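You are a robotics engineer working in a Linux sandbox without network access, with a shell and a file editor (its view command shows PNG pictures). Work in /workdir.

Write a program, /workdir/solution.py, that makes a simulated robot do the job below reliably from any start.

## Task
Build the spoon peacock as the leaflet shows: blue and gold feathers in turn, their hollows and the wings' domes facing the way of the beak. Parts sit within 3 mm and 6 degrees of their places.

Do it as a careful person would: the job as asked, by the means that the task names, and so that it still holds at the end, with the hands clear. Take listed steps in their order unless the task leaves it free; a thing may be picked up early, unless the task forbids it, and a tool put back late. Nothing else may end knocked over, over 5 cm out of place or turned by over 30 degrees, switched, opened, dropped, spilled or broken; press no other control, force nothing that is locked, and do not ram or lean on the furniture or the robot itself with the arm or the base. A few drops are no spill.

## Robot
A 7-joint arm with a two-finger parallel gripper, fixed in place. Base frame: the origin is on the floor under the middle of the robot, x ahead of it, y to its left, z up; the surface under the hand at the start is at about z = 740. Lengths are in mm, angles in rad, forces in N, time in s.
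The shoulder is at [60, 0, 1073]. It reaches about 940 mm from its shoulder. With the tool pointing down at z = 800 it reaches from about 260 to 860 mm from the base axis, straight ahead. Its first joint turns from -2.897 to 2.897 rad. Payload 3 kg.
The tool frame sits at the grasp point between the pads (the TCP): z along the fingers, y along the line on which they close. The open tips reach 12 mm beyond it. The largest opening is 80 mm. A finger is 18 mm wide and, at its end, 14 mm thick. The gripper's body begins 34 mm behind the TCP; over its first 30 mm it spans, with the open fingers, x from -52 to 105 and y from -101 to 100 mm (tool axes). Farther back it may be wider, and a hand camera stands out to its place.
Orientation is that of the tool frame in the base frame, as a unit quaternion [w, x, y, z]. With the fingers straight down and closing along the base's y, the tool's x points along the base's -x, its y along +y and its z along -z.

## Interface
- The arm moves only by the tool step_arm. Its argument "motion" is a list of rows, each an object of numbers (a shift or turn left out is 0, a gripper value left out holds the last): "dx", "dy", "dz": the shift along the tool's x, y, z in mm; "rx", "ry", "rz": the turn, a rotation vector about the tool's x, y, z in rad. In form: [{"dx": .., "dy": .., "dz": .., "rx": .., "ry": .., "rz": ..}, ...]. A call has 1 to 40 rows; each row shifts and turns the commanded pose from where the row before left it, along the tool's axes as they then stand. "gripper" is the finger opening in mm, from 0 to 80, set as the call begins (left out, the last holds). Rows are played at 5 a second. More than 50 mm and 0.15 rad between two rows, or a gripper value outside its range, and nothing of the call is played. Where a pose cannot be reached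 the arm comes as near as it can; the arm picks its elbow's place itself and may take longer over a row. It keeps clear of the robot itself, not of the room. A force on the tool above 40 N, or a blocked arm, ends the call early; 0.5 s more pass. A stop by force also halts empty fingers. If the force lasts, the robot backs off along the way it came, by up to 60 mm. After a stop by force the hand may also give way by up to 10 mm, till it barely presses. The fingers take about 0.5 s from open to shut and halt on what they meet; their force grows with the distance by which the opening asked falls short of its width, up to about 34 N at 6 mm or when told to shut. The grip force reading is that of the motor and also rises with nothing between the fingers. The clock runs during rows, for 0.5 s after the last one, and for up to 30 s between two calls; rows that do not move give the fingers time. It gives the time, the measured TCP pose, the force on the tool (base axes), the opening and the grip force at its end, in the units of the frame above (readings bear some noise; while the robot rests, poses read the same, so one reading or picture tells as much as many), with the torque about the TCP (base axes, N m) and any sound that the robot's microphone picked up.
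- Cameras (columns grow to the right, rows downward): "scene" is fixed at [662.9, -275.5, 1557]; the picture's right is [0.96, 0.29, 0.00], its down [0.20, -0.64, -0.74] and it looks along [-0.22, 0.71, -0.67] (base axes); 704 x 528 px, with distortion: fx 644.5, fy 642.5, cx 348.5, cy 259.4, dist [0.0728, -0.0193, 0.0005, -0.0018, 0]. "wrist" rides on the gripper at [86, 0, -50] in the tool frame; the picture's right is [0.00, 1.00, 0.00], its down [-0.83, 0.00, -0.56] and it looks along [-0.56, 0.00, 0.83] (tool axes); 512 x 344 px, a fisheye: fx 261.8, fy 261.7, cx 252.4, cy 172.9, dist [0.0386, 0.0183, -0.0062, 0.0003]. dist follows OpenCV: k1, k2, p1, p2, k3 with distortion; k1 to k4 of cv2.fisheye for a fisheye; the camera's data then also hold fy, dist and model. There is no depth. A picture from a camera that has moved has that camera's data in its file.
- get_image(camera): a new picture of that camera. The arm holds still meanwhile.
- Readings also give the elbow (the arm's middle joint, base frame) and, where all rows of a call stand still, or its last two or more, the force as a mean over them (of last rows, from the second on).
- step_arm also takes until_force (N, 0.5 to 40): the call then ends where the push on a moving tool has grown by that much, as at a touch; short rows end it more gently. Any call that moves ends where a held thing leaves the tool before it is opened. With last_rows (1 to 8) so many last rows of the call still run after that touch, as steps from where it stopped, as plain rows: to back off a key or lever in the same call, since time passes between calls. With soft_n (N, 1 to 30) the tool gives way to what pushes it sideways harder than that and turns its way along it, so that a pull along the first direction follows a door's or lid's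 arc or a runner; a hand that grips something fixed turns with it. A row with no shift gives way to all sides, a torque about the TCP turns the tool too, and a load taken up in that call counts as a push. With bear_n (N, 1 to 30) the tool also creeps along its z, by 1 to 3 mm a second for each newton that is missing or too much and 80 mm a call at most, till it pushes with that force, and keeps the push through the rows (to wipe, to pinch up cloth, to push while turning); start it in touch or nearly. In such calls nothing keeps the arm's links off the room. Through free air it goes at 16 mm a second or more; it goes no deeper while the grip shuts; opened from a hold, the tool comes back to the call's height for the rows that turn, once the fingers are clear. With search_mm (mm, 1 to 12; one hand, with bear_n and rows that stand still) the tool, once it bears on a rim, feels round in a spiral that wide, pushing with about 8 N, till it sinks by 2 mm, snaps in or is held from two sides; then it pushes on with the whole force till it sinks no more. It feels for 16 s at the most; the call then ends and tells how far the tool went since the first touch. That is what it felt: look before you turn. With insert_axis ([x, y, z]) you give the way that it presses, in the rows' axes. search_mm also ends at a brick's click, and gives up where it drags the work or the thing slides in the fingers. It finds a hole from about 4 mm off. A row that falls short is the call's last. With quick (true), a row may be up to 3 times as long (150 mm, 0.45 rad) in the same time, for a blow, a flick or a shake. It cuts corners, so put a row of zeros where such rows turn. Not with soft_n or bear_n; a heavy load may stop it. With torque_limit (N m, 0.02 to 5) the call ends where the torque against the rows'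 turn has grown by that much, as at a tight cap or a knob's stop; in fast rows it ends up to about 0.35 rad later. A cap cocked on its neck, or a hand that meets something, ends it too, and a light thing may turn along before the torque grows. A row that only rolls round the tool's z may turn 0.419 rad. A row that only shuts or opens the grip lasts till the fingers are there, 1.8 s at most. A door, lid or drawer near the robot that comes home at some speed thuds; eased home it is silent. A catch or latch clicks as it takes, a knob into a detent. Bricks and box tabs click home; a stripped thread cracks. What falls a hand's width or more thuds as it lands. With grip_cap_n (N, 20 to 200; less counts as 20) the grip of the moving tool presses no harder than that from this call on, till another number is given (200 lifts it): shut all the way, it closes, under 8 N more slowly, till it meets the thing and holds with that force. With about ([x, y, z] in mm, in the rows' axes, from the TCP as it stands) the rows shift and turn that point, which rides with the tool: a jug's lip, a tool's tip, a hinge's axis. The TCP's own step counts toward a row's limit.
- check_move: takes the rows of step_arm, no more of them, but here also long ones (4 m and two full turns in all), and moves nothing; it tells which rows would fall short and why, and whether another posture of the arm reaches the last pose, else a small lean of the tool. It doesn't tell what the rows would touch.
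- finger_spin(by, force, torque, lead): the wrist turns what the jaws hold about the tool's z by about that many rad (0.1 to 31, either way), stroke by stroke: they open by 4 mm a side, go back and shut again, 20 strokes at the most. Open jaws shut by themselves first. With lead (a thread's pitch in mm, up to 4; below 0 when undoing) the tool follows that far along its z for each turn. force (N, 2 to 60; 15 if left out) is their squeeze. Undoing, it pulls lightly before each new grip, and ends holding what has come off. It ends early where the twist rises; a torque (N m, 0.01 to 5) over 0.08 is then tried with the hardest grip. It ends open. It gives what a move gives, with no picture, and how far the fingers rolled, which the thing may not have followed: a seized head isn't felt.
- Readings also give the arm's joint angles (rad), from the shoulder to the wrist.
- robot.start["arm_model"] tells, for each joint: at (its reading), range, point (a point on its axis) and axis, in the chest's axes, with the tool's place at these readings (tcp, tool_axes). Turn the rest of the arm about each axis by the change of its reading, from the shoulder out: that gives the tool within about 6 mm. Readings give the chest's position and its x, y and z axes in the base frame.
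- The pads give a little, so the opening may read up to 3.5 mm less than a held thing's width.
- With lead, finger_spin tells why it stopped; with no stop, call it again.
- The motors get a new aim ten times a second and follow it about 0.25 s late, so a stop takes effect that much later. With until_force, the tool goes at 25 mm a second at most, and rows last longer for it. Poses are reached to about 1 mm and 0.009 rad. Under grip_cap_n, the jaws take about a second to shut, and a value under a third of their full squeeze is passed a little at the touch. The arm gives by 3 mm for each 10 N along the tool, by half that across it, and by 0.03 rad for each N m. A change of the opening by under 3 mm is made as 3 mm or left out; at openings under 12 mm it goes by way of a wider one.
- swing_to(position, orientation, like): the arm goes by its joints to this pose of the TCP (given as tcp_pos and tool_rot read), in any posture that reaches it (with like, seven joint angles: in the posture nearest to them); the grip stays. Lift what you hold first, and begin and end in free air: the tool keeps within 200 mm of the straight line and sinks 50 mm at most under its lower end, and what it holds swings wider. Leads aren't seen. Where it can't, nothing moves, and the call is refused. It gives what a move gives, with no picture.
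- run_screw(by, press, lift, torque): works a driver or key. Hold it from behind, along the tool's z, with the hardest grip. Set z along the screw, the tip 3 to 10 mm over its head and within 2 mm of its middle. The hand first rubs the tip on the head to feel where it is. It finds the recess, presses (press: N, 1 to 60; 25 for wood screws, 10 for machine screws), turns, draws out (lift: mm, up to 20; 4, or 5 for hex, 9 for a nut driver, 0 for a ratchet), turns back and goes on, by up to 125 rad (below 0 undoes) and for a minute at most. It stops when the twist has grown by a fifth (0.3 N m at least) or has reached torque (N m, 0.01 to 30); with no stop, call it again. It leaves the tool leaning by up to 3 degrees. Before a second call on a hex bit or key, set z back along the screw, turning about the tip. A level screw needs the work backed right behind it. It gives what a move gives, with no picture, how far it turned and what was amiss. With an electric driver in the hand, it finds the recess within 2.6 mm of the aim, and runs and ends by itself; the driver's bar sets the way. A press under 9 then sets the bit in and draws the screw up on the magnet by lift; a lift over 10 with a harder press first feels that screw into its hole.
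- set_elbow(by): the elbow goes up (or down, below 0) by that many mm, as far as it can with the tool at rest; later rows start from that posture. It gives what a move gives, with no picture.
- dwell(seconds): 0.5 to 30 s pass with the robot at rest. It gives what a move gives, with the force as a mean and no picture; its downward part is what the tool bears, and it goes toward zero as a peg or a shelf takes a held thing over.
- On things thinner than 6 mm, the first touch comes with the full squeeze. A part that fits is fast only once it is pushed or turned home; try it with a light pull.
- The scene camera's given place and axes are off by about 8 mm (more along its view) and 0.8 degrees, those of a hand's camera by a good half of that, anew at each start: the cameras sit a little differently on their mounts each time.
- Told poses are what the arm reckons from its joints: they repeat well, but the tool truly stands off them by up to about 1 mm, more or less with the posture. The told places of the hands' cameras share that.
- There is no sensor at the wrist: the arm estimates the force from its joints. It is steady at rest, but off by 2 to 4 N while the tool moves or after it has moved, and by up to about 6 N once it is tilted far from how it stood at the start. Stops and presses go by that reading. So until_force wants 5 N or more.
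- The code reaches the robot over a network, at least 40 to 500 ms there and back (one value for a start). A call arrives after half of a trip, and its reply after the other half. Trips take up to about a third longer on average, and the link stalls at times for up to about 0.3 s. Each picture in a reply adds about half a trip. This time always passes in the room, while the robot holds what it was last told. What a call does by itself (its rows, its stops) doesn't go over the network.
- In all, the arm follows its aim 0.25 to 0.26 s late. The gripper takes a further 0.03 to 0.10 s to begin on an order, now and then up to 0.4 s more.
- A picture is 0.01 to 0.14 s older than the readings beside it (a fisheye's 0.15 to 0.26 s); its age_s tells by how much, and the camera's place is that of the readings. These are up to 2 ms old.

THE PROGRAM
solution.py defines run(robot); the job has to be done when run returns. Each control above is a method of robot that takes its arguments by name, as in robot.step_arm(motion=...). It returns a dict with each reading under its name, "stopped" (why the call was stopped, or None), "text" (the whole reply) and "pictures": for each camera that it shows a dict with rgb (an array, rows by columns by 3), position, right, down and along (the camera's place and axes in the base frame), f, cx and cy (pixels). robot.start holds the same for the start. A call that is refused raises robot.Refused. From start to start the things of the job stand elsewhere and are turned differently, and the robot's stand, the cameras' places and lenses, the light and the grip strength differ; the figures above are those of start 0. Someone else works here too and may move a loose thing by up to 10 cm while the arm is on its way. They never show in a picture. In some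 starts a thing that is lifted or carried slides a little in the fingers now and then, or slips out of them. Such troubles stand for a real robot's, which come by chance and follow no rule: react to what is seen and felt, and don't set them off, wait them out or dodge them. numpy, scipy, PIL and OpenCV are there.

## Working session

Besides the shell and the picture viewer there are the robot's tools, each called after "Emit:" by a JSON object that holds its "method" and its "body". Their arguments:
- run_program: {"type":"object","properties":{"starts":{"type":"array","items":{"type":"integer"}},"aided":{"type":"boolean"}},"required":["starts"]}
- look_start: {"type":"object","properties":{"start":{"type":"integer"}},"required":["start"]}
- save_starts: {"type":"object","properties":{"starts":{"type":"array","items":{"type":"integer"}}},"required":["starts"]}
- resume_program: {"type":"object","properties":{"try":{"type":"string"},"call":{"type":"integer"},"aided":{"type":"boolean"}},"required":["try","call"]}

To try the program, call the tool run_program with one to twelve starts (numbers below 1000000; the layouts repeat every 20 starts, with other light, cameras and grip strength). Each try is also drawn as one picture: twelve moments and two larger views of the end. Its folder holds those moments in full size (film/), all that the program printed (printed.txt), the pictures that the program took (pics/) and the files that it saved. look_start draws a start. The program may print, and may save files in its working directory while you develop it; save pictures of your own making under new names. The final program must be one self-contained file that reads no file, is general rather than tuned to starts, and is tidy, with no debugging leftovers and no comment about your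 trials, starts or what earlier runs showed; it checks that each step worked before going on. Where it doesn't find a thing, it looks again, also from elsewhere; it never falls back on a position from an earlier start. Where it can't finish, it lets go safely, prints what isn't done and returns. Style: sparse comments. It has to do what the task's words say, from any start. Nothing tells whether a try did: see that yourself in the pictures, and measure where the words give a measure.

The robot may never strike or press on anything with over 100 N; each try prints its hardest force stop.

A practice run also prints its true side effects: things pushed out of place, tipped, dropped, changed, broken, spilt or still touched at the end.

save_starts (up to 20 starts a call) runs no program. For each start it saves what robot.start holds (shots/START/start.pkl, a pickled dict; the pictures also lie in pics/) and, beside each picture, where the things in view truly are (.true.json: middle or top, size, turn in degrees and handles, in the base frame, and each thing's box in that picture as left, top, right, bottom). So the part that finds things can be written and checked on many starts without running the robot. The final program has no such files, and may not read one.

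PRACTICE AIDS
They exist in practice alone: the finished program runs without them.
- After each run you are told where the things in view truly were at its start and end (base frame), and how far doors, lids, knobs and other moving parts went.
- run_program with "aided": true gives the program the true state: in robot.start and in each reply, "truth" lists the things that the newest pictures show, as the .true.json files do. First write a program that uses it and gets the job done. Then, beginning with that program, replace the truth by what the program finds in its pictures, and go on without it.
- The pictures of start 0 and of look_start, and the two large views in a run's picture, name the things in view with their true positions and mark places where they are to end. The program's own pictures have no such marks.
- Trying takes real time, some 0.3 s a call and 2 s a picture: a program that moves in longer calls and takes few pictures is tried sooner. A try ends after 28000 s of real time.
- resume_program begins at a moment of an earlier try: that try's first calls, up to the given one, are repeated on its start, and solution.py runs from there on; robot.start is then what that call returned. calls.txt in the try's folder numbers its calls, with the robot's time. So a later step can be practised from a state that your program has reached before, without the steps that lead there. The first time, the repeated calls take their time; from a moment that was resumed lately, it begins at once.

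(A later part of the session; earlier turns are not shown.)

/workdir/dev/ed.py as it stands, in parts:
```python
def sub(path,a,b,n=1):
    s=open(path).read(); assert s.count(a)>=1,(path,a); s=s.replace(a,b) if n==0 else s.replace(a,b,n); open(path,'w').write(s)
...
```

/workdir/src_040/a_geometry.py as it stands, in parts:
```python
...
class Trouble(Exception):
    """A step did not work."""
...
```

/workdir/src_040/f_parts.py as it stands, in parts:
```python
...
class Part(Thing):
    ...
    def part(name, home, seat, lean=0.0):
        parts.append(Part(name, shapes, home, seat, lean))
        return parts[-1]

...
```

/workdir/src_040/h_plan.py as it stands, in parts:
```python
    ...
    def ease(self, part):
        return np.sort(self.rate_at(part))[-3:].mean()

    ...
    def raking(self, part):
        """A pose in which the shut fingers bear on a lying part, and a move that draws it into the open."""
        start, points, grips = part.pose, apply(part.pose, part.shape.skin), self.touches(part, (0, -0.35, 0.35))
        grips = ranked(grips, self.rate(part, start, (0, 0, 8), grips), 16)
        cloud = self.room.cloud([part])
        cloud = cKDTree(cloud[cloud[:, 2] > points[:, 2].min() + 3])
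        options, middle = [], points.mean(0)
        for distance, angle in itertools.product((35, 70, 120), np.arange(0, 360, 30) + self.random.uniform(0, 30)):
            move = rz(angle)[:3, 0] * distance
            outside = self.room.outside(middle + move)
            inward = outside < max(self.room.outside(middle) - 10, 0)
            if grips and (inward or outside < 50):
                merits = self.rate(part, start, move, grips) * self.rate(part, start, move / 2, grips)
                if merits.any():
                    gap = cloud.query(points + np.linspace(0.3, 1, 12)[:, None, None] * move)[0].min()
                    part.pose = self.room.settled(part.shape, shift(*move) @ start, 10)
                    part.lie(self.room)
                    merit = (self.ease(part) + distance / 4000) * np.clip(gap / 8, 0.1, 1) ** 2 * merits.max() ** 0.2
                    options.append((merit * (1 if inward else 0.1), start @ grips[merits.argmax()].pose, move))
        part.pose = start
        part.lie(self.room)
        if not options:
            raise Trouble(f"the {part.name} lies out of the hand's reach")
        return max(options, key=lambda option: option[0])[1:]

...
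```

```bash
cd /workdir && cat src/c_arm.py && cat src/f_parts.py
```

```text
# ---------------------------------------------------------------- arm

BOARDS = ("block", "rack", "plinth")
SHUT = 0.3


def hand_boxes(opening):
    """Lower and upper corners of boxes round the hand, in the tool frame."""
    h = opening / 2
    boxes = [((-20, -103, -64), (20, 103, -34)), ((-31, -104, -122), (31, 104, -64)),
             ((-53, -18, -81), (-20, 18, -41)), ((75, -16, -84), (114, 16, -41)), ((20, -8, -104), (90, 8, -62)),
             ((-47, -92, -160), (47, 47, -105))]
    for near, far, low, high in ((h, h + 14.5, -8, 12), (h + 4, h + 20, -15, -8), (h + 10, h + 27, -34, -15)):
        boxes += [((-9.5, near, low), (9.5, far, high)), ((-9.5, -far, low), (9.5, -near, high))]
    return np.array(boxes, float)


class Chain:
    """Kinematics of the arm, for many postures at once."""

    def __init__(self, start):
        model, chest = start["arm_model"], np.array(start["chest position"])
        self.zero = np.array(model["at"])
        self.low, self.high = np.array(model["range"]).T
        self.points, self.axes = np.array(model["point"]) + chest, unit(model["axis"])
        axes = Rotation.from_matrix(np.array(model["tool_axes"]).T).as_matrix()
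        self.tool = frame(axes, np.array(model["tcp"]) + chest)

    def forward(self, q):
        pose = np.tile(EYE, (len(q), 1, 1))
        axes, points = [], []
        for angle, axis, point in zip((q - self.zero).T, self.axes, self.points):
            axes.append(pose[:, :3, :3] @ axis)
            points.append(pose[:, :3, :3] @ point + pose[:, :3, 3])
            cross = np.cross(np.eye(3), axis)
            step = np.tile(EYE, (len(q), 1, 1))
            step[:, :3, :3] += np.sin(angle)[:, None, None] * cross + (1 - np.cos(angle))[:, None, None] * cross @ cross
            step[:, :3, 3] = point - step[:, :3, :3] @ point
            pose = pose @ step
        return pose @ self.tool, np.stack(axes, 1), np.stack(points, 1)

    def balls(self, q):
        """Centres and radii of balls round the forearm and the wrist."""
        pose, axes, points = self.forward(q)
        centres = [points[:, 5] + side * axes[:, 5] - back * axes[:, 4]
                   for side, back in ((0, 0), (80, 0), (95, 80), (65, 160), (0, 220), (0, 300))]
        centres += [pose[:, :3, 3] - back * pose[:, :3, 2] for back in (185, 235)]
        return np.dstack([np.stack(centres, 1), np.tile((62, 60, 48, 55, 68, 70, 62, 60), (len(q), 1))])

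    def step(self, q, goals, wish):
        """The least step of the joints toward the goals, and how far off these were."""
        pose, axes, points = self.forward(q)
        error = np.c_[(goals - pose)[:, :3, 3] / 300, rotvec(goals[:, :3, :3] @ pose[:, :3, :3].transpose(0, 2, 1))]
        jac = np.concatenate([np.cross(axes, pose[:, None, :3, 3] - points) / 300, axes], 2)
        inverse = jac @ np.linalg.inv(jac.transpose(0, 2, 1) @ jac + 1e-3 * np.eye(6))
        step = wish + (inverse @ (error[..., None] - jac.transpose(0, 2, 1) @ wish[..., None]))[..., 0]
        step /= np.maximum(1, np.abs(step).max(1, keepdims=True) / 0.4)
        return np.clip(q + step, self.low, self.high), np.linalg.norm(error, axis=1)

    def strain(self, q):
        return (2 * q - self.low - self.high) / (self.high - self.low)

    def room(self, q):
        return np.minimum(np.minimum(q - self.low, self.high - q).min(1), q[:, 3] - 0.5)

    def solve(self, goals, seeds):
        """Elbow-up postures near the seeds, and how much room each leaves (below 0: out of reach)."""
        q = np.array(np.broadcast_to(seeds, (len(goals), 7)))
        for iteration in range(30):
            q, error = self.step(q, goals, -(self.strain(q) ** 9 + 0.5 * q * np.eye(7)[2]) * (iteration < 24))
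        room = np.min([self.room(q), 2 * np.hypot(q[:, 5], q[:, 4] / 8), 1.4 - np.abs(q[:, 2])], axis=0)
        return q, np.where(error < 0.004, room, -1)

    def follow(self, q, poses):
        """The postures that the arm takes along closely spaced poses; None if it would fall short."""
        postures = [np.array([q])]
        for pose in poses:
            q, error = self.step(postures[-1], pose[None], -0.4 * self.strain(postures[-1]) ** 31)
            if error[0] > 0.2:
                return None
            postures.append(q)
        return np.vstack(postures[1:])

    def postures(self, goals):
        """The roomiest posture for each goal."""
        goals = np.tile(goals, (2, 1, 1))
        azimuth = np.arctan2(goals[:, 1, 3], goals[:, 0, 3] - self.points[0, 0])
        roll = (azimuth + np.pi - np.arctan2(goals[:, 1, 0], goals[:, 0, 0])) % (2 * np.pi)
        seeds = np.tile([0, 0.2, 0, 2.0, 0, 0.9, 0], (len(goals), 1))
        seeds[:, 0], seeds[:, 6] = azimuth, roll - np.repeat([0, 2 * np.pi], len(goals) // 2)
        q, room = self.solve(goals, np.clip(seeds, self.low, self.high))
        q, room = q.reshape(2, -1, 7), room.reshape(2, -1)
        best = (np.minimum(room, 0.6) - 0.2 * np.abs(q[..., 2]) * (room > 0)).argmax(0), np.arange(room.shape[1])
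        return q[best], room[best]


class Room:
    """What stands on the table."""

    def __init__(self, table):
        self.table, self.things, self.stakes = table, [], []

    def cloud(self, skip=()):
        clouds = [apply(t.pose, t.shape.skin) for t in self.things if t not in skip]
        return np.vstack(clouds + [np.zeros((1, 3))])

    def outside(self, spots):
        """How far the spots are outside of the stretch of table on which the boards and the leaflet have stood."""
        planes = ConvexHull(np.array(self.stakes)[:, :2]).equations
        return (spots[..., :2] @ planes[:, :2].T + planes[:, 2]).max(-1)

    def ground(self, points):
        """Height of the table or the board under each point."""
        heights = np.full(points.shape[:-1], self.table)
        for board in self.things:
            if board.name in BOARDS:
                size = board.shape.corners[:8].max(0)
                heights[(np.abs(apply(inv(board.pose), points)[..., :2]) < size[:2]).all(-1)] = self.table + size[2]
        return heights

    def settled(self, shape, pose, reach=24):
        """The pose after it has tipped and sunk until its middle lies lowest."""
        tilts = np.radians(np.mgrid[-1:1.01:0.08, -1:1.01:0.08, :1].reshape(3, -1).T * reach)
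        for tilts in (tilts, tilts / 10):
            middle = apply(pose, shape.middle)
            points = apply(pose, np.vstack([shape.corners, shape.skin[::3]]))
            points = (points - middle) @ Rotation.from_rotvec(-tilts).as_matrix() + middle
            lifts = (self.ground(points) - points[..., 2]).max(1)
            best = (lifts + 20 * (tilts ** 2).sum(1)).argmin()
            pose = shift(*middle + (0, 0, lifts[best])) @ turn(tilts[best]) @ shift(*-middle) @ pose
        return pose

    def clearance(self, poses, opening, cloud, balls=None, load=()):
        """Per pose, the least gap from the hand, the forearm and the load to the cloud and the table."""
        boxes = np.array([*hand_boxes(opening), *load])
        middle, half = boxes.mean(1), (boxes[:, 1] - boxes[:, 0]) / 2
        cloud, gaps = np.ascontiguousarray(cloud.T), []

        def within(points, low, high):
            return points[:, ((points > low[:, None]) & (points < high[:, None])).all(0)]

        for k, pose in enumerate(poses):
            gap = (apply(pose, middle)[:, 2] - half @ np.abs(pose[2, :3])).min() - self.table
            near = within(pose[:3, :3].T @ (cloud - pose[:3, 3:]), boxes.min((0, 1)) - 30, boxes.max((0, 1)) + 30)
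            squares = sum(np.maximum(np.abs(near[i] - middle[:, i, None]) - half[:, i, None], 0) ** 2 for i in range(3))
            gap = min(gap, np.sqrt(squares.min(initial=900)))
            if balls is not None:
                centres, radii = balls[k, :, :3], balls[k, :, 3]
                near = within(cloud, centres.min(0) - 100, centres.max(0) + 100)
                reach = np.sqrt(sum((near[i] - centres[:, i, None]) ** 2 for i in range(3)).min(1, initial=1e4))
                gap = min(gap, (np.minimum(reach, centres[:, 2] - self.table) - radii).min())
            gaps.append(gap)
        return np.array(gaps)


class Router:
    """Finds a clear way for the arm: out into the open at both ends, and across by the joints."""

    def __init__(self, arm, goal):
        self.chain, self.room, self.opening = arm.chain, arm.room, arm.opening
        self.cloud, self.load = arm.room.cloud(arm.carried()), arm.load()
        (q_goal,), (spare,) = self.chain.postures([goal])
        if spare < 0.02:
            raise NoWay("a pose is out of reach")
        self.ends, self.postures = np.array([arm.aim, goal]), np.array([arm.reading["joint angles"], q_goal])
        self.gaps = self.clearance(self.ends, self.postures).clip(None, 22)
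        self.spare = min(0.1, self.chain.room(self.postures).min() - 0.04)
        self.random, self.care = np.random.default_rng(int(10 * arm.reading["time"])), 1.0

    def clearance(self, poses, q):
        return self.room.clearance(poses, self.opening, self.cloud, self.chain.balls(q), self.load)

    def clear(self, poses, q):
        """Whether the gaps are wide enough: they have to grow with the distance from the ends."""
        if q is None or self.chain.room(q).min() < min(self.spare, self.spare * self.care):
            return False
        away = np.linalg.norm((poses[:, None] - self.ends)[:, :, :2] * (100, 100, 100, 1), axis=(2, 3))
        wanted = (self.gaps - 0.3 * np.abs(self.gaps) - 0.3 + 0.15 * away).min(1).clip(None, 25)
        wanted = np.minimum(wanted, self.care * wanted)
        return all((self.clearance(poses[k::4], q[k::4]) >= wanted[k::4]).all() for k in range(min(4, len(q))))

    def leave(self, way, q, tidy):
        """Adds a step toward the open to the way; returns the posture there."""
        last = way[-1]
        inward = np.clip(560 - np.hypot(*last[:2, 3]), -40, 40) * unit(last[:3, 3] * (1, 1, 0))
        steps = [shift(*inward) @ raised(last, 35), raised(last, 40), last @ shift(z=-40)] * tidy
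        steps += [shift(*inward / 4) @ raised(last, 15) @ twist(self.random.normal(size=6) * np.repeat([28, 7], 3))
                  for _ in range(10)]
        for step in steps:
            poses = np.array(line(last, step, 10, 3))
            postures = self.chain.follow(q, poses)
            if self.clear(poses, postures):
                way.append(step)
                return postures[-1]
        return q

    def find(self):
        """The poses of the way, closely spaced."""
        for attempt, self.care in enumerate((1, 1, 0.6, 0.6, 0.6, 0.3, 0.3, 0.3, 0.3, 0.3)):
            ways, tips = [[end] for end in self.ends], self.postures.copy()
            for count in range(12):
                heights = [way[-1][2, 3] for way in ways]
                n = int(np.abs(tips[1] - tips[0]).max() / 0.03) + 2
                across = self.chain.forward(np.linspace(*tips, n))[0]
                across[:, 2, 3] = np.maximum(across[:, 2, 3], np.linspace(*heights, n))
                out, back = ([pose for a, b in zip(way, way[1:]) for pose in line(a, b, 10, 3)]
                             for way in (ways[0], ways[1][::-1]))
                poses = np.array([*across[1:-1], ways[1][-1], *back])
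                if self.clear(poses, self.chain.follow(tips[0], poses)):
                    return out + list(poses)
                for side in (0, 1):
                    if heights[side] < min(heights) + 20 + 15 * count:
                        tips[side] = self.leave(ways[side], tips[side], count >= attempt % 4)
        raise NoWay("no clear way was found")


class Arm:
    """Moves the tool, and keeps track of the commanded pose."""

    def __init__(self, robot, room):
        self.robot, self.room, self.chain = robot, room, Chain(robot.start)
        self.reading = robot.start
        self.aim = self.pose
        self.held, self.width = None, 0.0

    @property
    def pose(self):
        w, x, y, z = self.reading["tool_rot"]
        return frame(Rotation.from_quat([x, y, z, w]).as_matrix(), self.reading["tcp_pos"])

    @property
    def opening(self):
        return self.reading["opening"]

    @property
    def force(self):
        return np.array(self.reading["force"])

    def play(self, poses, **options):
        """Goes through the poses, a row each. Returns whether the last one was reached."""
        for first in range(0, len(poses), 40):
            rows = []
            for pose in poses[first:first + 40]:
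                step = inv(self.aim) @ pose
                row = np.r_[step[:3, 3].round(1), rotvec(step).round(3)]
                rows.append(dict(zip(("dx", "dy", "dz", "rx", "ry", "rz"), row.tolist())))
                self.aim = self.aim @ shift(*row[:3]) @ turn(row[3:])
            self.reading = self.robot.step_arm(motion=rows, **options)
            short = self.reading["stopped"] or "out of reach" in self.reading["text"]
            if short:
                self.aim = self.pose
            if self.held is not None and self.opening < max(SHUT, self.width - 4):
                thing, self.width = self.held, self.opening
                if self.opening >= SHUT:
                    raise Slipped(thing, "has turned in the fingers")
                self.held = None
                thing.rest_on(None)
                raise Slipped(thing, "slipped out of the fingers")
            if short:
                return False
        return True

    def go(self, *goals, step=30, angle=6, **options):
        """Straight lines, with a rest at each goal."""
        poses, last = [], self.aim
        for goal in goals:
            poses += line(last, goal, step, angle) + [goal]
            last = goal
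        return self.play(poses, **options)

    def grip(self, opening):
        self.play([self.aim] * 3, gripper=float(opening))
        return self.opening

    def seize(self, thing, width):
        if self.grip(0) < SHUT or abs(self.opening - width + 0.5) > (3.0 if width < 10 else 3.5):
            return False
        self.held, self.width = thing, self.opening
        thing.rest_on(self)
        return True

    def release(self, opening, parent):
        if self.held is not None:
            self.held.rest_on(parent)
        self.held = None
        self.grip(opening)

    def creep(self, goals, point=(0, 0, 0), tolerance=0.45):
        """Goes from goal to goal, and corrects the aim until a point on the tool is on their line."""
        lag, way = np.zeros(3), unit((goals[-1] - goals[0])[:3, 3])
        for k, goal in enumerate(goals + goals[-1:] * 4, 1):
            if not self.go(shift(*lag) @ goal, step=3, until_force=10):
                return False
            error = apply(goal, point) - apply(self.pose, point)
            if k >= len(goals) and np.linalg.norm(error - 0.6 * way * (way @ error)) < tolerance:
                break
            lag = np.clip(lag + 0.5 * error, -3, 3)
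        return True

    def carried(self):
        return [t for t in self.room.things if self.held is not None and t.rides(self.held)]

    def load(self):
        """Boxes round what the hand carries, in the tool's frame."""
        chunks = [apply(inv(self.pose) @ t.pose, chunk) for t in self.carried()
                  for chunk in np.array_split(t.shape.skin[np.argsort(t.shape.skin[:, 2])], 5)]
        return [(chunk.min(0), chunk.max(0)) for chunk in chunks]

    def lift_elbow(self):
        now = np.array([self.reading["joint angles"]])
        q, spare = self.chain.solve(self.pose[None], now)
        elbows = self.chain.forward(np.vstack([now, q]))[2][:, 3, 2]
        if spare[0] > 0.05 and elbows[1] > elbows[0] + 15:
            q = self.chain.step(np.linspace(now[0], q[0], 12), np.array([self.pose] * 12), np.zeros((12, 7)))[0]
            gaps = self.room.clearance([self.pose] * 12, self.opening, self.room.cloud(self.carried()), self.chain.balls(q))
            if gaps.min() >= min(gaps[0], 20):
                self.reading = self.robot.set_elbow(by=200)

    def travel(self, goal):
        """Takes a clear way to the goal, in long rows and with a rest at each corner."""
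        step, angle = (45, 8) if self.held is None else (32, 6)
        for _ in range(3):
            way, poses = [self.aim] + Router(self, goal).find(), [self.aim]
            moves = unit(np.diff(np.array(way) * (100, 100, 100, 1), axis=0).reshape(-1, 16))
            for pose, after, bend in zip(way[1:], way[2:], (moves[1:] * moves[:-1]).sum(1) < 0.85):
                if bend or len(line(poses[-1], after, step, angle)) > 1:
                    poses += line(poses[-1], pose, step, angle) + [pose] * int(bend)
            if self.play(poses[1:] + line(poses[-1], goal, step, angle) + [goal]):
                self.lift_elbow()
                self.aim = self.aim @ twist(untwist(inv(self.aim) @ self.pose) * np.repeat([0.5, 0.3], 3))
                return
            if self.reading["stopped"]:
                raise Moved("the arm was stopped on its way")
        raise NoWay("the arm does not get to its goal")

    def reach(self, goals):
        """Travels to the first of the goals to which there is a way. Returns which that is."""
        for index, goal in enumerate(goals):
            with suppress(NoWay):
                self.travel(goal)
                return index
        raise NoWay("no clear way was found")


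# ---------------------------------------------------------------- the kit

X, Y = EYE[:2, :3]

# How parts lie when they do not stand in a place.
RESTS = {
    "fan": [rx(-90), EYE], "feather": [rx(-90), rx(90)], "tube": [rx(-90), EYE], "wing": [rx(-90), rx(90)], "crest": [rx(-90)],
    "neck": [ry(87.5) @ rz(-4.6), ry(-87.5) @ rz(4.6)],
    "body": [ry(80) @ rz(16), ry(-80) @ rz(-16), EYE, ry(68) @ rz(-35), ry(-68) @ rz(35), rx(-48), rx(48), rx(-125), rx(185)],
}

# The merit from which a match is beyond doubt, where it is not 0.8.
SURE = {"neck": 0.68, "body": 0.64, "fan": 0.7, "feather": 0.86, "tube": 0.88}

# Where lying parts can be pinched: the point, the closing line, the width and how far the fingers may pass the point.
PINCHES = {
    "fan": [((0, 0, -13), X, 14.6, 6), ((0, 0, -19), X, 14.6, 6)],
    "feather": [((0, 0, 74), X, 6, 8), ((0, 0, 109), X, 28.4, 6)],
    "tube": [((0, 0, 27), X, 11.7, 5)],
    "body": [((0, -21.9, 65), X, 12.6, 5), ((24.8, 12.1, 59), Y, 6.9, 5), ((-24.8, 12.1, 59), Y, 6.9, 5),
             ((0, -21.9, 65), Y, 6.9, 5), ((0, 0, 36.2), X, 46.5, 7), ((0, 0, 36.2), Y, 69.6, 7)],
    "wing": [((0, 0, 49), X, 36.6, 6), ((0, 0, 22), X, 8, 8), ((0, 0, 12), X, 8, 8)],
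    "neck": [((0, -4, 99), Y, 6.9, 5), ((0, 0, 10), Y, 2, 4), ((0, 4.3, 57), Y, 3.6, 4)],
    "crest": [((0, 0, 46), X, 27, 4), ((0, 0, 19), X, 8, 4)],
}

# Coloured spots of the parts, and the channels by which their colour is told.
GOLD, BLUE, TEAL = (1, 0, -1), (-1, 0, 1), (-1, 1, 0)
TINTS = {"fan": ((0, 0, 25), GOLD), "gold feather": ((0, 3, 112), GOLD), "blue feather": ((0, 3, 112), BLUE),
         "tube": ((0, 0, 17), GOLD), "neck": ((0, -18, 80), GOLD), "crest": ((0, 0, 48), TEAL)}

# How far beside its place a part is aimed, try after try. What goes over a pin feels all around in each try.
ASIDE = (0, 0), (0, 0), (0, 1), (0, -1), (1.3, 0), (-1.3, 0)
AROUND = (0, 0), (0, -1.4), (0, 1.4), (1.3, -0.7), (-1.3, -0.7), (1.3, 0.7), (-1.3, 0.7), (0, -2.8), (0, 2.8)


class Place:
    """Where a part goes in along its -z: how deep, how far past home to aim, how far it is left to drop."""

    def __init__(self, owner, local, depth, push=1, drop=0):
        self.owner, self.local, self.depth, self.push, self.drop = owner, local, depth, push, drop
        self.key = owner, *local[:3, 3].round(1)

    @property
    def pose(self):
        return self.local if self.owner is None else self.owner.pose @ self.local

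    def turned(self, angle):
        return Place(self.owner, self.local @ rz(angle), self.depth, self.push, self.drop)


class Grip:
    """The tool's pose on a part, the part's width there and the opening to come with. A low grip touches the ground."""

    def __init__(self, pose, width, opening, cost=0.0, low=False):
        self.pose, self.width, self.opening, self.cost, self.low = pose, width, opening, cost, low


def make_grips(kind):
    def fanned(point, yaws, leans, width, opening, liked=0, tilt=0):
        return [Grip(shift(*point) @ rx(tilt) @ hand((0, 0, 0), yaw, lean), width, opening, abs(lean - liked) / 40)
                for yaw in yaws for lean in leans]

    return {
        "post": fanned((0, 38, 57), (0, 180, 90, -90), (0,), 10, 26),
        "pins": fanned((0, -16, 68), (90, -90), (0,), 30, 50) + fanned((0, -16, 68), (-90,), (15, 30), 30, 50),
        "pin tips": fanned((0, -16, 77), (90, -90), (0,), 30, 50) + fanned((0, -16, 77), (-90,), (15, 30), 30, 50),
        "socket": fanned((0, -37.9, 128), (-90,), (15, 25), 12.5, 26),
        "fan": fanned((0, 0, 30), (0, 180), (0, -15, 15, -30, -45, -58), 7.6, 24),
        "feather": fanned((0, 2.65, 116), (0, 180), (0, -15, 15, -30), 6.7, 26, tilt=1.7),
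        "tube": fanned((0, 0, 33), (-90, -70, -110, -50, -130), (20, 10, 30, 45), 11.4, 24, 20),
        "body": fanned((0, -21.9, 66), (-90,), (15, 25, 5), 12.5, 26, 15),
        "wing": fanned((0, -1, 60), (-90,), (30, 40), 34.6, 41, 30) + fanned((0, -1, 62.5), (-90,), (22, 15), 34, 41, 30)
        + fanned((0, -1, 62.5), (90,), (-22,), 34, 41, 30) + fanned((0, -3.7, 60), (0, 180), (0,), 8.5, 24, tilt=-2.2),
        "neck": fanned((0, -4, 100), (-90,), (30, 20, 40), 12.5, 26, 30)
        + fanned((0, -4, 100), (-90, 90), (0,), 12.5, 26, 30),
        "crest": fanned((0, 0, 31), (0, 180), (0, -15, 15), 4.2, 16),
    }[kind]


class Part(Thing):
    """A part of the peacock. While it stands in a place, rest is how it was last known to sit there.

    While it is held, trust is by how much a fit has to be better before it is believed to have slid.
    """

    def __init__(self, name, shapes, home, seat, lean):
        self.kind = name.split()[-1]
        super().__init__(name, shapes[self.kind])
        self.home, self.seat, self.grips = home, seat, make_grips(self.kind)
        self.tip = np.array([0, 0, self.shape.corners[:, 2].min()])
        self.tang = None if self.kind in ("fan", "tube", "body") else shapes["tang"]
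        self.pivot = shift(*self.tip) @ shift(z=8)
        self.play = {"fan": 0.25, "tube": 0.4, "body": 0.7}.get(self.kind, 1.7)
        self.place = self.rest = self.goal = self.down = None
        self.unsure = self.fallen = False
        self.trust, self.picks, self.snags, self.misses, self.searched = 0.0, 0, 0, Counter(), []
        if home:
            self.stand(home, rx(lean))

    def stand(self, place, lean=EYE):
        self.place, self.parent = place, place.owner
        self.local = self.rest = place.local @ self.pivot @ lean @ inv(self.pivot)
        self.grips = make_grips(self.kind)

    def lie(self, room):
        """Notes that the part lies loose, and works out the grips that its bed allows."""
        self.rest_on(None)
        self.place, self.grips = None, make_grips(self.kind)
        if self.kind == "tube":  # Either end can be its top, and any side its front.
            lying, outward = abs(self.pose[2, 2]) < 0.9, self.pose[:3, 3] * (1, 1, 0)
            if lying and (outward @ self.pose[:3, 2] < 0) == (self.snags % 4 < 2):
                self.pose = self.pose @ shift(z=34) @ rx(180)
            self.pose = self.pose @ rz(bearing((EYE[2, :3] if lying else -outward) @ self.pose[:3, :3]) + 90)
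        for rank, (point, axis, width, depth) in enumerate(PINCHES[self.kind]):
            point, closing = apply(self.pose, point), self.pose[:3, :3] @ axis
            dome_up = width > 20 and self.pose[2, 1] * {"feather": 1, "wing": -1}.get(self.kind, 0) > 0
            if dome_up or abs(closing[2]) > 0.6:
                continue
            if width > 40:
                closing = unit(closing * (1, 1, 0))
            down = unit(closing * closing[2] - (0, 0, 1))
            beside = point + np.outer(np.linspace(-1, 1, 9), closing) * (width / 2 + 20)
            ground = room.ground(beside)
            room_below = (beside[:, 2] - np.where(ground < point[2], ground, room.table)).min() / -down[2] - 1
            corner = frame(np.c_[np.cross(closing, down), closing, down], point + down * min(depth, room_below))
            for flip, lean in itertools.product((0, 180), (0, 25, 38, 46)):
                pose = corner @ rz(flip) @ ry(lean) @ shift(9.5 * np.sign(lean), 0, -12)
                x, y, z = apply(inv(pose) @ self.pose, self.shape.points).T
                y = y[(np.abs(x) < 9.5) & (np.abs(y) < width / 2 + 8) & (z < 13.5)]
                if len(y) and min(width - 3, 0.88 * width) < np.ptp(y) < width + 1:
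                    pose, opening = pose @ shift(y=(y.min() + y.max()) / 2), min(width + 13, 79)
                    if room.clearance([pose], opening, apply(self.pose, self.shape.skin))[0] > 0.3:
                        self.grips.append(Grip(inv(self.pose) @ pose, np.ptp(y), opening, rank / 2, room_below < depth - 1.5))

    def offset(self, place):
        """Where the part is, as a twist from its home in that place."""
        return untwist(inv(place.pose @ self.pivot) @ self.pose @ self.pivot)


def make_parts(shapes, block, rack, plinth):
    """The parts in the leaflet's order."""
    def part(name, home, seat, lean=0.0):
        parts.append(Part(name, shapes, home, seat, lean))
        return parts[-1]

    parts = []
    fan = part("fan", Place(block, shift(45, 70, 50), 28, 1, 17), Place(plinth, shift(0, 38, 68), 28, 12))
    for colour, y, slots in (("gold", -40, zip((-50, 0, 50), (-36, 0, 36))),
                             ("blue", 40, zip((-75, -25, 25, 75), (-54, -18, 18, 54)))):
        for x, angle in slots:
            part(f"{colour} feather", Place(rack, shift(x, y, 4), 16), Place(fan, ry(angle) @ shift(z=34), 20), -3.15)
    for x, side in ((20, -1), (70, 1)):
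        part("tube", Place(block, shift(x, 5, 20), 1), Place(plinth, shift(12 * side, -16, 28), 52, 0, 36))
    body = part("body", Place(block, shift(-65, 50, 20), 10), Place(plinth, shift(0, -16, 62), 18, 3))
    for x, side in ((-20, 1), (-75, -1)):
        part("wing", Place(block, shift(x, -70, 4), 16),
             Place(body, shift(28.3 * side, 12.1, 62.5) @ ry(45 * side) @ shift(z=-17), 17), 2.5)
    neck = part("neck", None, Place(body, shift(0, -21.9, 53), 17, 3))
    part("crest", Place(block, shift(30, -70, 4), 16), Place(neck, shift(0, -4, 88.5), 13.5, 2), 1.5)
    return parts
```

```bash
cd /workdir && cat dev/t72.py; cat dev/t73.py; cat dev/ed.py; grep -n "stakes" -r dev/*.py src/*.py | grep -v core.py; ls; ls tries 2>/dev/null | tail -15
```

```text
from sim import *
from shots import plan_view
import io,contextlib
def state(spot=(406,630),yaw=-149):
    j=make(19); j.survey(); j.plinth.pose=shift(464,402,740)@rz(-57); j.neck.lie(j.room); j.room.things.append(j.neck); j.stale=False; j.eye.doubt=0; j.site=j.plinth.pose
    j.parts[0].stand(j.parts[0].seat); j.order_feathers()
    part=min(j.parts[1:4],key=lambda p:np.linalg.norm(p.pose[:2,3]-(291,471)))
    part.rest_on(None); j.room.things.remove(part)
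    part.pose=j.room.settled(part.shape,shift(*spot,750)@rz(yaw)@rx(90)@shift(0,0,-65),20); part.lie(j.room); j.room.things.append(part)
    return j,part
if __name__=='__main__':
    j,part=state()
    print(part.pose, apply(part.pose,(0,0,109)), j.parts.index(part), part.seat.local)
    here=j.rate_at(part); print('here',here)
    print('direct',j.rate_at(part,part.seat))
    print('perches',np.max([j.rate_at(part,p) for p in j.perches(part)],0))
    part.snags=3
    B=j.beds(part); R=np.array([j.rate_at(part,b) for b in B]); print(len(B),'beds',R.max(0))
    for k,g in enumerate(part.grips): print(k,round(g.width,1),g.pose[:3,3].round(0),g.pose[2,2].round(2),round(g.cost,1))
    print(j.plan(part,0))
    plan_view(j,'/workdir/v/b.png',extra=[apply(part.pose,part.shape.skin)])
from t72 import *
j,part=state(); start=part.pose; mid=apply(start,part.shape.middle); t0=time.time()
cloud=j.room.cloud([part]); tree=cKDTree(cloud); touches=j.touches(part,(0,))
xs=np.arange(120,-141,-20); ys=np.arange(160,-241,-20)
print('    ',*[f'{y:4d}' for y in ys])
for dx in xs:
    row=[]
    for dy in ys:
        part.pose=shift(dx,dy)@start
        if tree.query(apply(part.pose,part.shape.skin))[0].min()<4 or j.room.ground(apply(part.pose,part.shape.skin)).max()>740: row.append('   #'); continue
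        part.lie(j.room); e=j.rate_at(part).max(); o=j.room.outside(mid+(dx,dy,0))
        row.append((f'{int(e*99):3d}' if e else '  .')+('o' if o>50 else ':' if o>0 else ' '))
    print(f'{dx:4d}',*row)
print(time.time()-t0)
def sub(path,a,b,n=1):
    s=open(path).read(); assert s.count(a)>=1,(path,a); s=s.replace(a,b) if n==0 else s.replace(a,b,n); open(path,'w').write(s)
def between(path,a,b,new):
    s=open(path).read(); i=s.index(a); j=s.index(b,i) if b else len(s); open(path,'w').write(s[:i]+new+s[j:])
A,B,C,D,E,F,G,H,I=['/workdir/src/'+n+'.py' for n in 'a_geometry b_shapes c_arm d_eye e_survey f_parts g_job h_plan i_handle'.split()]
dev/core037.py:381:        self.table, self.things, self.stakes = table, [], []
dev/core037.py:389:        planes = ConvexHull(np.array(self.stakes)[:, :2]).equations
dev/core037.py:1248:        self.room.stakes += [corner for b in boards for corner in apply(b.pose, b.shape.corners[:8])]
dev/core037.py:1249:        self.room.stakes += list(apply(self.leaflet.pose, [(-210, 0, 0), (210, 0, 0)]))
dev/r409.py:19:    j.room.stakes=[c for b in (j.block,j.rack,j.plinth) for c in apply(b.pose,b.shape.corners[:8])]+list(apply(j.leaflet.pose,[(-210,0,0),(210,0,0)]))
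dev/shots.py:34:    j.room.stakes=[c for b in (j.block,j.rack,j.plinth) for c in apply(b.pose,b.shape.corners[:8])]+list(apply(j.leaflet.pose,[(-210,0,0),(210,0,0)]))
dev/sim.py:39:            j.room.stakes=[c for b in (j.block,j.rack,j.plinth) for c in apply(b.pose,b.shape.corners[:8])]+list(apply(j.leaflet.pose,[(-210,0,0),(210,0,0)]))
src/c_arm.py:103:        self.table, self.things, self.stakes = table, [], []
src/c_arm.py:111:        planes = ConvexHull(np.array(self.stakes)[:, :2]).equations
src/g_job.py:108:        self.room.stakes += [corner for b in boards for corner in apply(b.pose, b.shape.corners[:8])]
src/g_job.py:109:        self.room.stakes += list(apply(self.leaflet.pose, [(-210, 0, 0), (210, 0, 0)]))
build.py
dev
pics
runs
shots
solution.py
solution_033.py.bak
solution_037.py.bak
solution_040.py.bak
src
src_029
src_030
src_032
src_033
src_037
src_039
src_040
start0
v
```

```bash
cd /workdir && grep -n "leaflet" src/b_shapes.py | head; PYTHONPATH=dev python - <<'E'
from ed import *
sub(G,"[(-210, 0, 0), (210, 0, 0)]))","[(x, y, 0) for x in (-210, 210) for y in (0, 150)]))")
for p in ('dev/sim.py','dev/shots.py','dev/r409.py'):
    sub('/workdir/'+p,"[(-210,0,0),(210,0,0)]","[(x,y,0) for x in (-210,210) for y in (0,150)]")
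sub(H,"""                    merit = (self.ease(part) + distance / 4000) * np.clip(gap / 8, 0.1, 1) ** 2 * merits.max() ** 0.2
                    options.append((merit * (1 if inward else 0.1), start @ grips[merits.argmax()].pose, move))
""","""                    merit = np.dot((self.ease(part), distance / 4000), (1, 1) if inward else (0.4, 0.1))
                    merit *= np.clip(gap / 8, 0.1, 1) ** 2 * merits.max() ** 0.2
                    options.append((merit, start @ grips[merits.argmax()].pose, move))
""")
sub(H,"""            raise Trouble(f"the {part.name} lies out of the hand's reach")""","""            raise self.distrust(part, "lies out of the hand's reach")""")
E
sed -n 1,60p dev/sim.py; cat dev/all.sh; cat dev/simdrop.py
```

```text
121:        "leaflet": Shape([apply(rx(60), box(210, (0, 297), (-1, 0))), box(210, (0, 150), (0, 1))], 12, 14),
"""Offline kinematic stand-in: perfect eye, min-norm arm."""
from t9 import *
import traceback, collections
class Fake:
    def __init__(s):
        s.start=start; s.chain=Chain(start); s.q=np.array(start['joint angles']); s.open=80.; s.t=0.; s.width=0; s.calls=0
        s.cmd=s.chain.forward(s.q[None])[0][0]; s.short=0; s.gap=(99,''); s.job=None
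    def read(s,text=''):
        P=s.cmd; x,y,z,w=Rotation.from_matrix(P[:3,:3]).as_quat()
        return {'time':s.t,'tcp_pos':P[:3,3].tolist(),'tool_rot':[w,x,y,z],'force':[0,0,0],'opening':s.open,'joint angles':s.q.tolist(),'stopped':None,'text':text}
    def step_arm(s,motion,gripper=None,until_force=None):
        s.calls+=1; s.t+=0.8+0.2*len(motion); assert 1<=len(motion)<=40
        if gripper is not None: assert 0<=gripper<=80; s.open=max(gripper,s.width if gripper==0 else 0)
        a=s.job.arm; cloud=s.job.room.cloud(a.carried()); load=a.load()
        for r in motion:
            d=np.array([r[k] for k in ('dx','dy','dz')]); w=np.array([r[k] for k in ('rx','ry','rz')])
            assert np.linalg.norm(d)<=50 and np.linalg.norm(w)<=0.15,(d,w)
            goal=s.cmd@shift(*d)@turn(w); L=line(s.cmd,goal,10,3); q=s.chain.follow(s.q,np.array(L+[goal]*4))
            if q is None or np.linalg.norm((s.chain.forward(q[-1:])[0][0]-goal)[:3,3])>3:
                s.short+=1; s.log('SHORT',s.q); return s.read('out of reach')
            s.q,s.cmd=q[-1],goal
            if s.watch:
                g=s.job.room.clearance([goal],s.open,cloud,s.chain.balls(q[-1:]),load)[0]
                if g<s.gap[0]: s.gap=(g,s.doing)
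        return s.read()
    def set_elbow(s,by):
        s.calls+=1; s.t+=1; s.q=s.chain.solve(s.cmd[None],s.q)[0][0]; return s.read()
def make(n,verbose=False):
    w=world(n); rb=Fake(); rb.start=dict(start,**{k:v for k,v in rb.read().items()}); j=Job(rb); rb.job=j; rb.watch=False; rb.doing=''; j.rb=rb
    j.row=[]; rb.log=lambda *x:(j.row.append(x[0]),verbose and print(*x))
    j.true={}; j.looks=0
    def look(): j.looks+=1; p=R(); p.rgb=start['pictures']['wrist']['rgb']; p.lens=start['pictures']['wrist']; return p
    j.eye.look=look; j.eye.score=lambda *x:0.9; j.eye.fit=lambda P,sl,*a,**k:[0.9]*len(sl)
    def survey():
        j.surveys+=1; j.sweep(((520,-24,(-45,-15,15,45)),(700,-10,(-32,0,32))))
        if j.plinth not in j.room.things:
            for t,u in zip((j.block,j.rack,j.plinth,j.leaflet),(w.block,w.rack,w.plinth,w.leaflet)): t.pose=u.pose; j.room.things+=j.group(t)
            j.neck.pose=w.neck.pose; j.calibrate()
            j.room.stakes=[c for b in (j.block,j.rack,j.plinth) for c in apply(b.pose,b.shape.corners[:8])]+list(apply(j.leaflet.pose,[(x,y,0) for x in (-210,210) for y in (0,150)]))
        return []
    j.survey=survey
    def find(part,pictures):
        part.pose=j.true.pop(part,part.pose); j.look_at(apply(part.pose,part.shape.middle),200,((0,-30),(50,-10),(-50,-10))); part.lie(j.room); j.room.things.append(part)
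    j.find=find
    take=j.take
    def take2(t,g):
        rb.width=g.width-.5; rb.doing=t.name; j.row.append(t.name.split()[-1][:2]+(str(t.grips.index(g)) if hasattr(t,'grips') else '')); take(t,g)
    j.take=take2
    travel=j.arm.travel
    def travel2(g):
        rb.watch=True
        try: travel(g)
        finally: rb.watch=False
    j.arm.travel=travel2
    rake=j.rake
    def rake2(p): j.row.append('RAKE'); rb.width=0; rake(p); p.pose=j.room.settled(p.shape,p.pose,20)
    j.rake=rake2
    lg=j.let_go
    def let_go(p,pl):
        if pl is not p.seat: j.row[-1]+='>'+(pl.owner.name[0] if pl.owner else 'T')
cd /workdir; python build.py; cd dev; export OMP_NUM_THREADS=1 OPENBLAS_NUM_THREADS=1
(timeout 560 python $1 0 2 4 6 8 10 12 14 16 18 >a.txt 2>&1 & timeout 560 python $1 1 3 5 7 9 11 13 15 17 19 > b.txt 2>&1; wait); cat a.txt b.txt
from sim import *
import io,contextlib,os
def trial(n,kind,seed):
    rnd=np.random.default_rng(seed); j=make(n); w=world(n)
    if n not in cache:
        with contextlib.redirect_stdout(io.StringIO()): j.attempt(j.set_plinth); j.attempt(j.park,j.neck); j.take_stock()
        cache[n]=(j.plinth.pose,j.neck.pose)
    j=make(n); j.survey(); j.plinth.pose,j.neck.pose=cache[n]; j.neck.lie(j.room); j.room.things.append(j.neck); j.stale=False; j.eye.doubt=0; j.order_feathers()
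    part=rnd.choice([p for p in j.parts if p.kind==kind])
    for p in j.parts[:j.parts.index(part)]: p.stand(p.seat)
    a,b=part.pose[:2,3],part.seat.pose[:2,3]; j.room.things.remove(part); cloud=cKDTree(j.room.cloud()); part.rest_on(None)
    while True:
        spot=a+(b-a)*rnd.uniform()+rnd.normal(size=2)*55
        pose=shift(*spot,760)@rz(rnd.uniform(0,360))@RESTS[kind][int(os.environ.get('REST',rnd.integers(len(RESTS[kind]))))]@shift(*-part.shape.middle)
        pose=j.room.settled(part.shape,pose,36); pts=apply(pose,part.shape.skin)
        if cloud.query(pts+(0,0,8))[0].min()>5 and j.room.outside(spot)<40 and (apply(inv(j.leaflet.pose),pts)[:,1].max()<0): break
    part.pose=pose; j.row.clear(); failures=0
    with contextlib.redirect_stdout(io.StringIO()):
        for k in range(STEPS):
            if j.seated(part): break
            held=j.arm.held; worked=j.attempt(j.advance,part,failures); failures=0 if worked else 1 if j.arm.held is not held else failures+1
    row=[x for k,x in enumerate(j.row) if not k or x!=j.row[k-1]]
    return j,part,pose,row
cache={}; STEPS=12
if __name__=='__main__':
  for n in map(int,sys.argv[3:]):
    for kind in sys.argv[1].split(','):
        seed=n*100+int(sys.argv[2]); j,part,pose,row=trial(n,kind,seed+len(kind))
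        c=apply(pose,part.shape.middle)
        print(n,kind[:2],round(pose[2,1]),round(part.seat.local[0,3]),'ok ' if j.seated(part) else 'BAD',apply(inv(j.plinth.pose),c).round().astype(int),*row[:9],flush=True)
```

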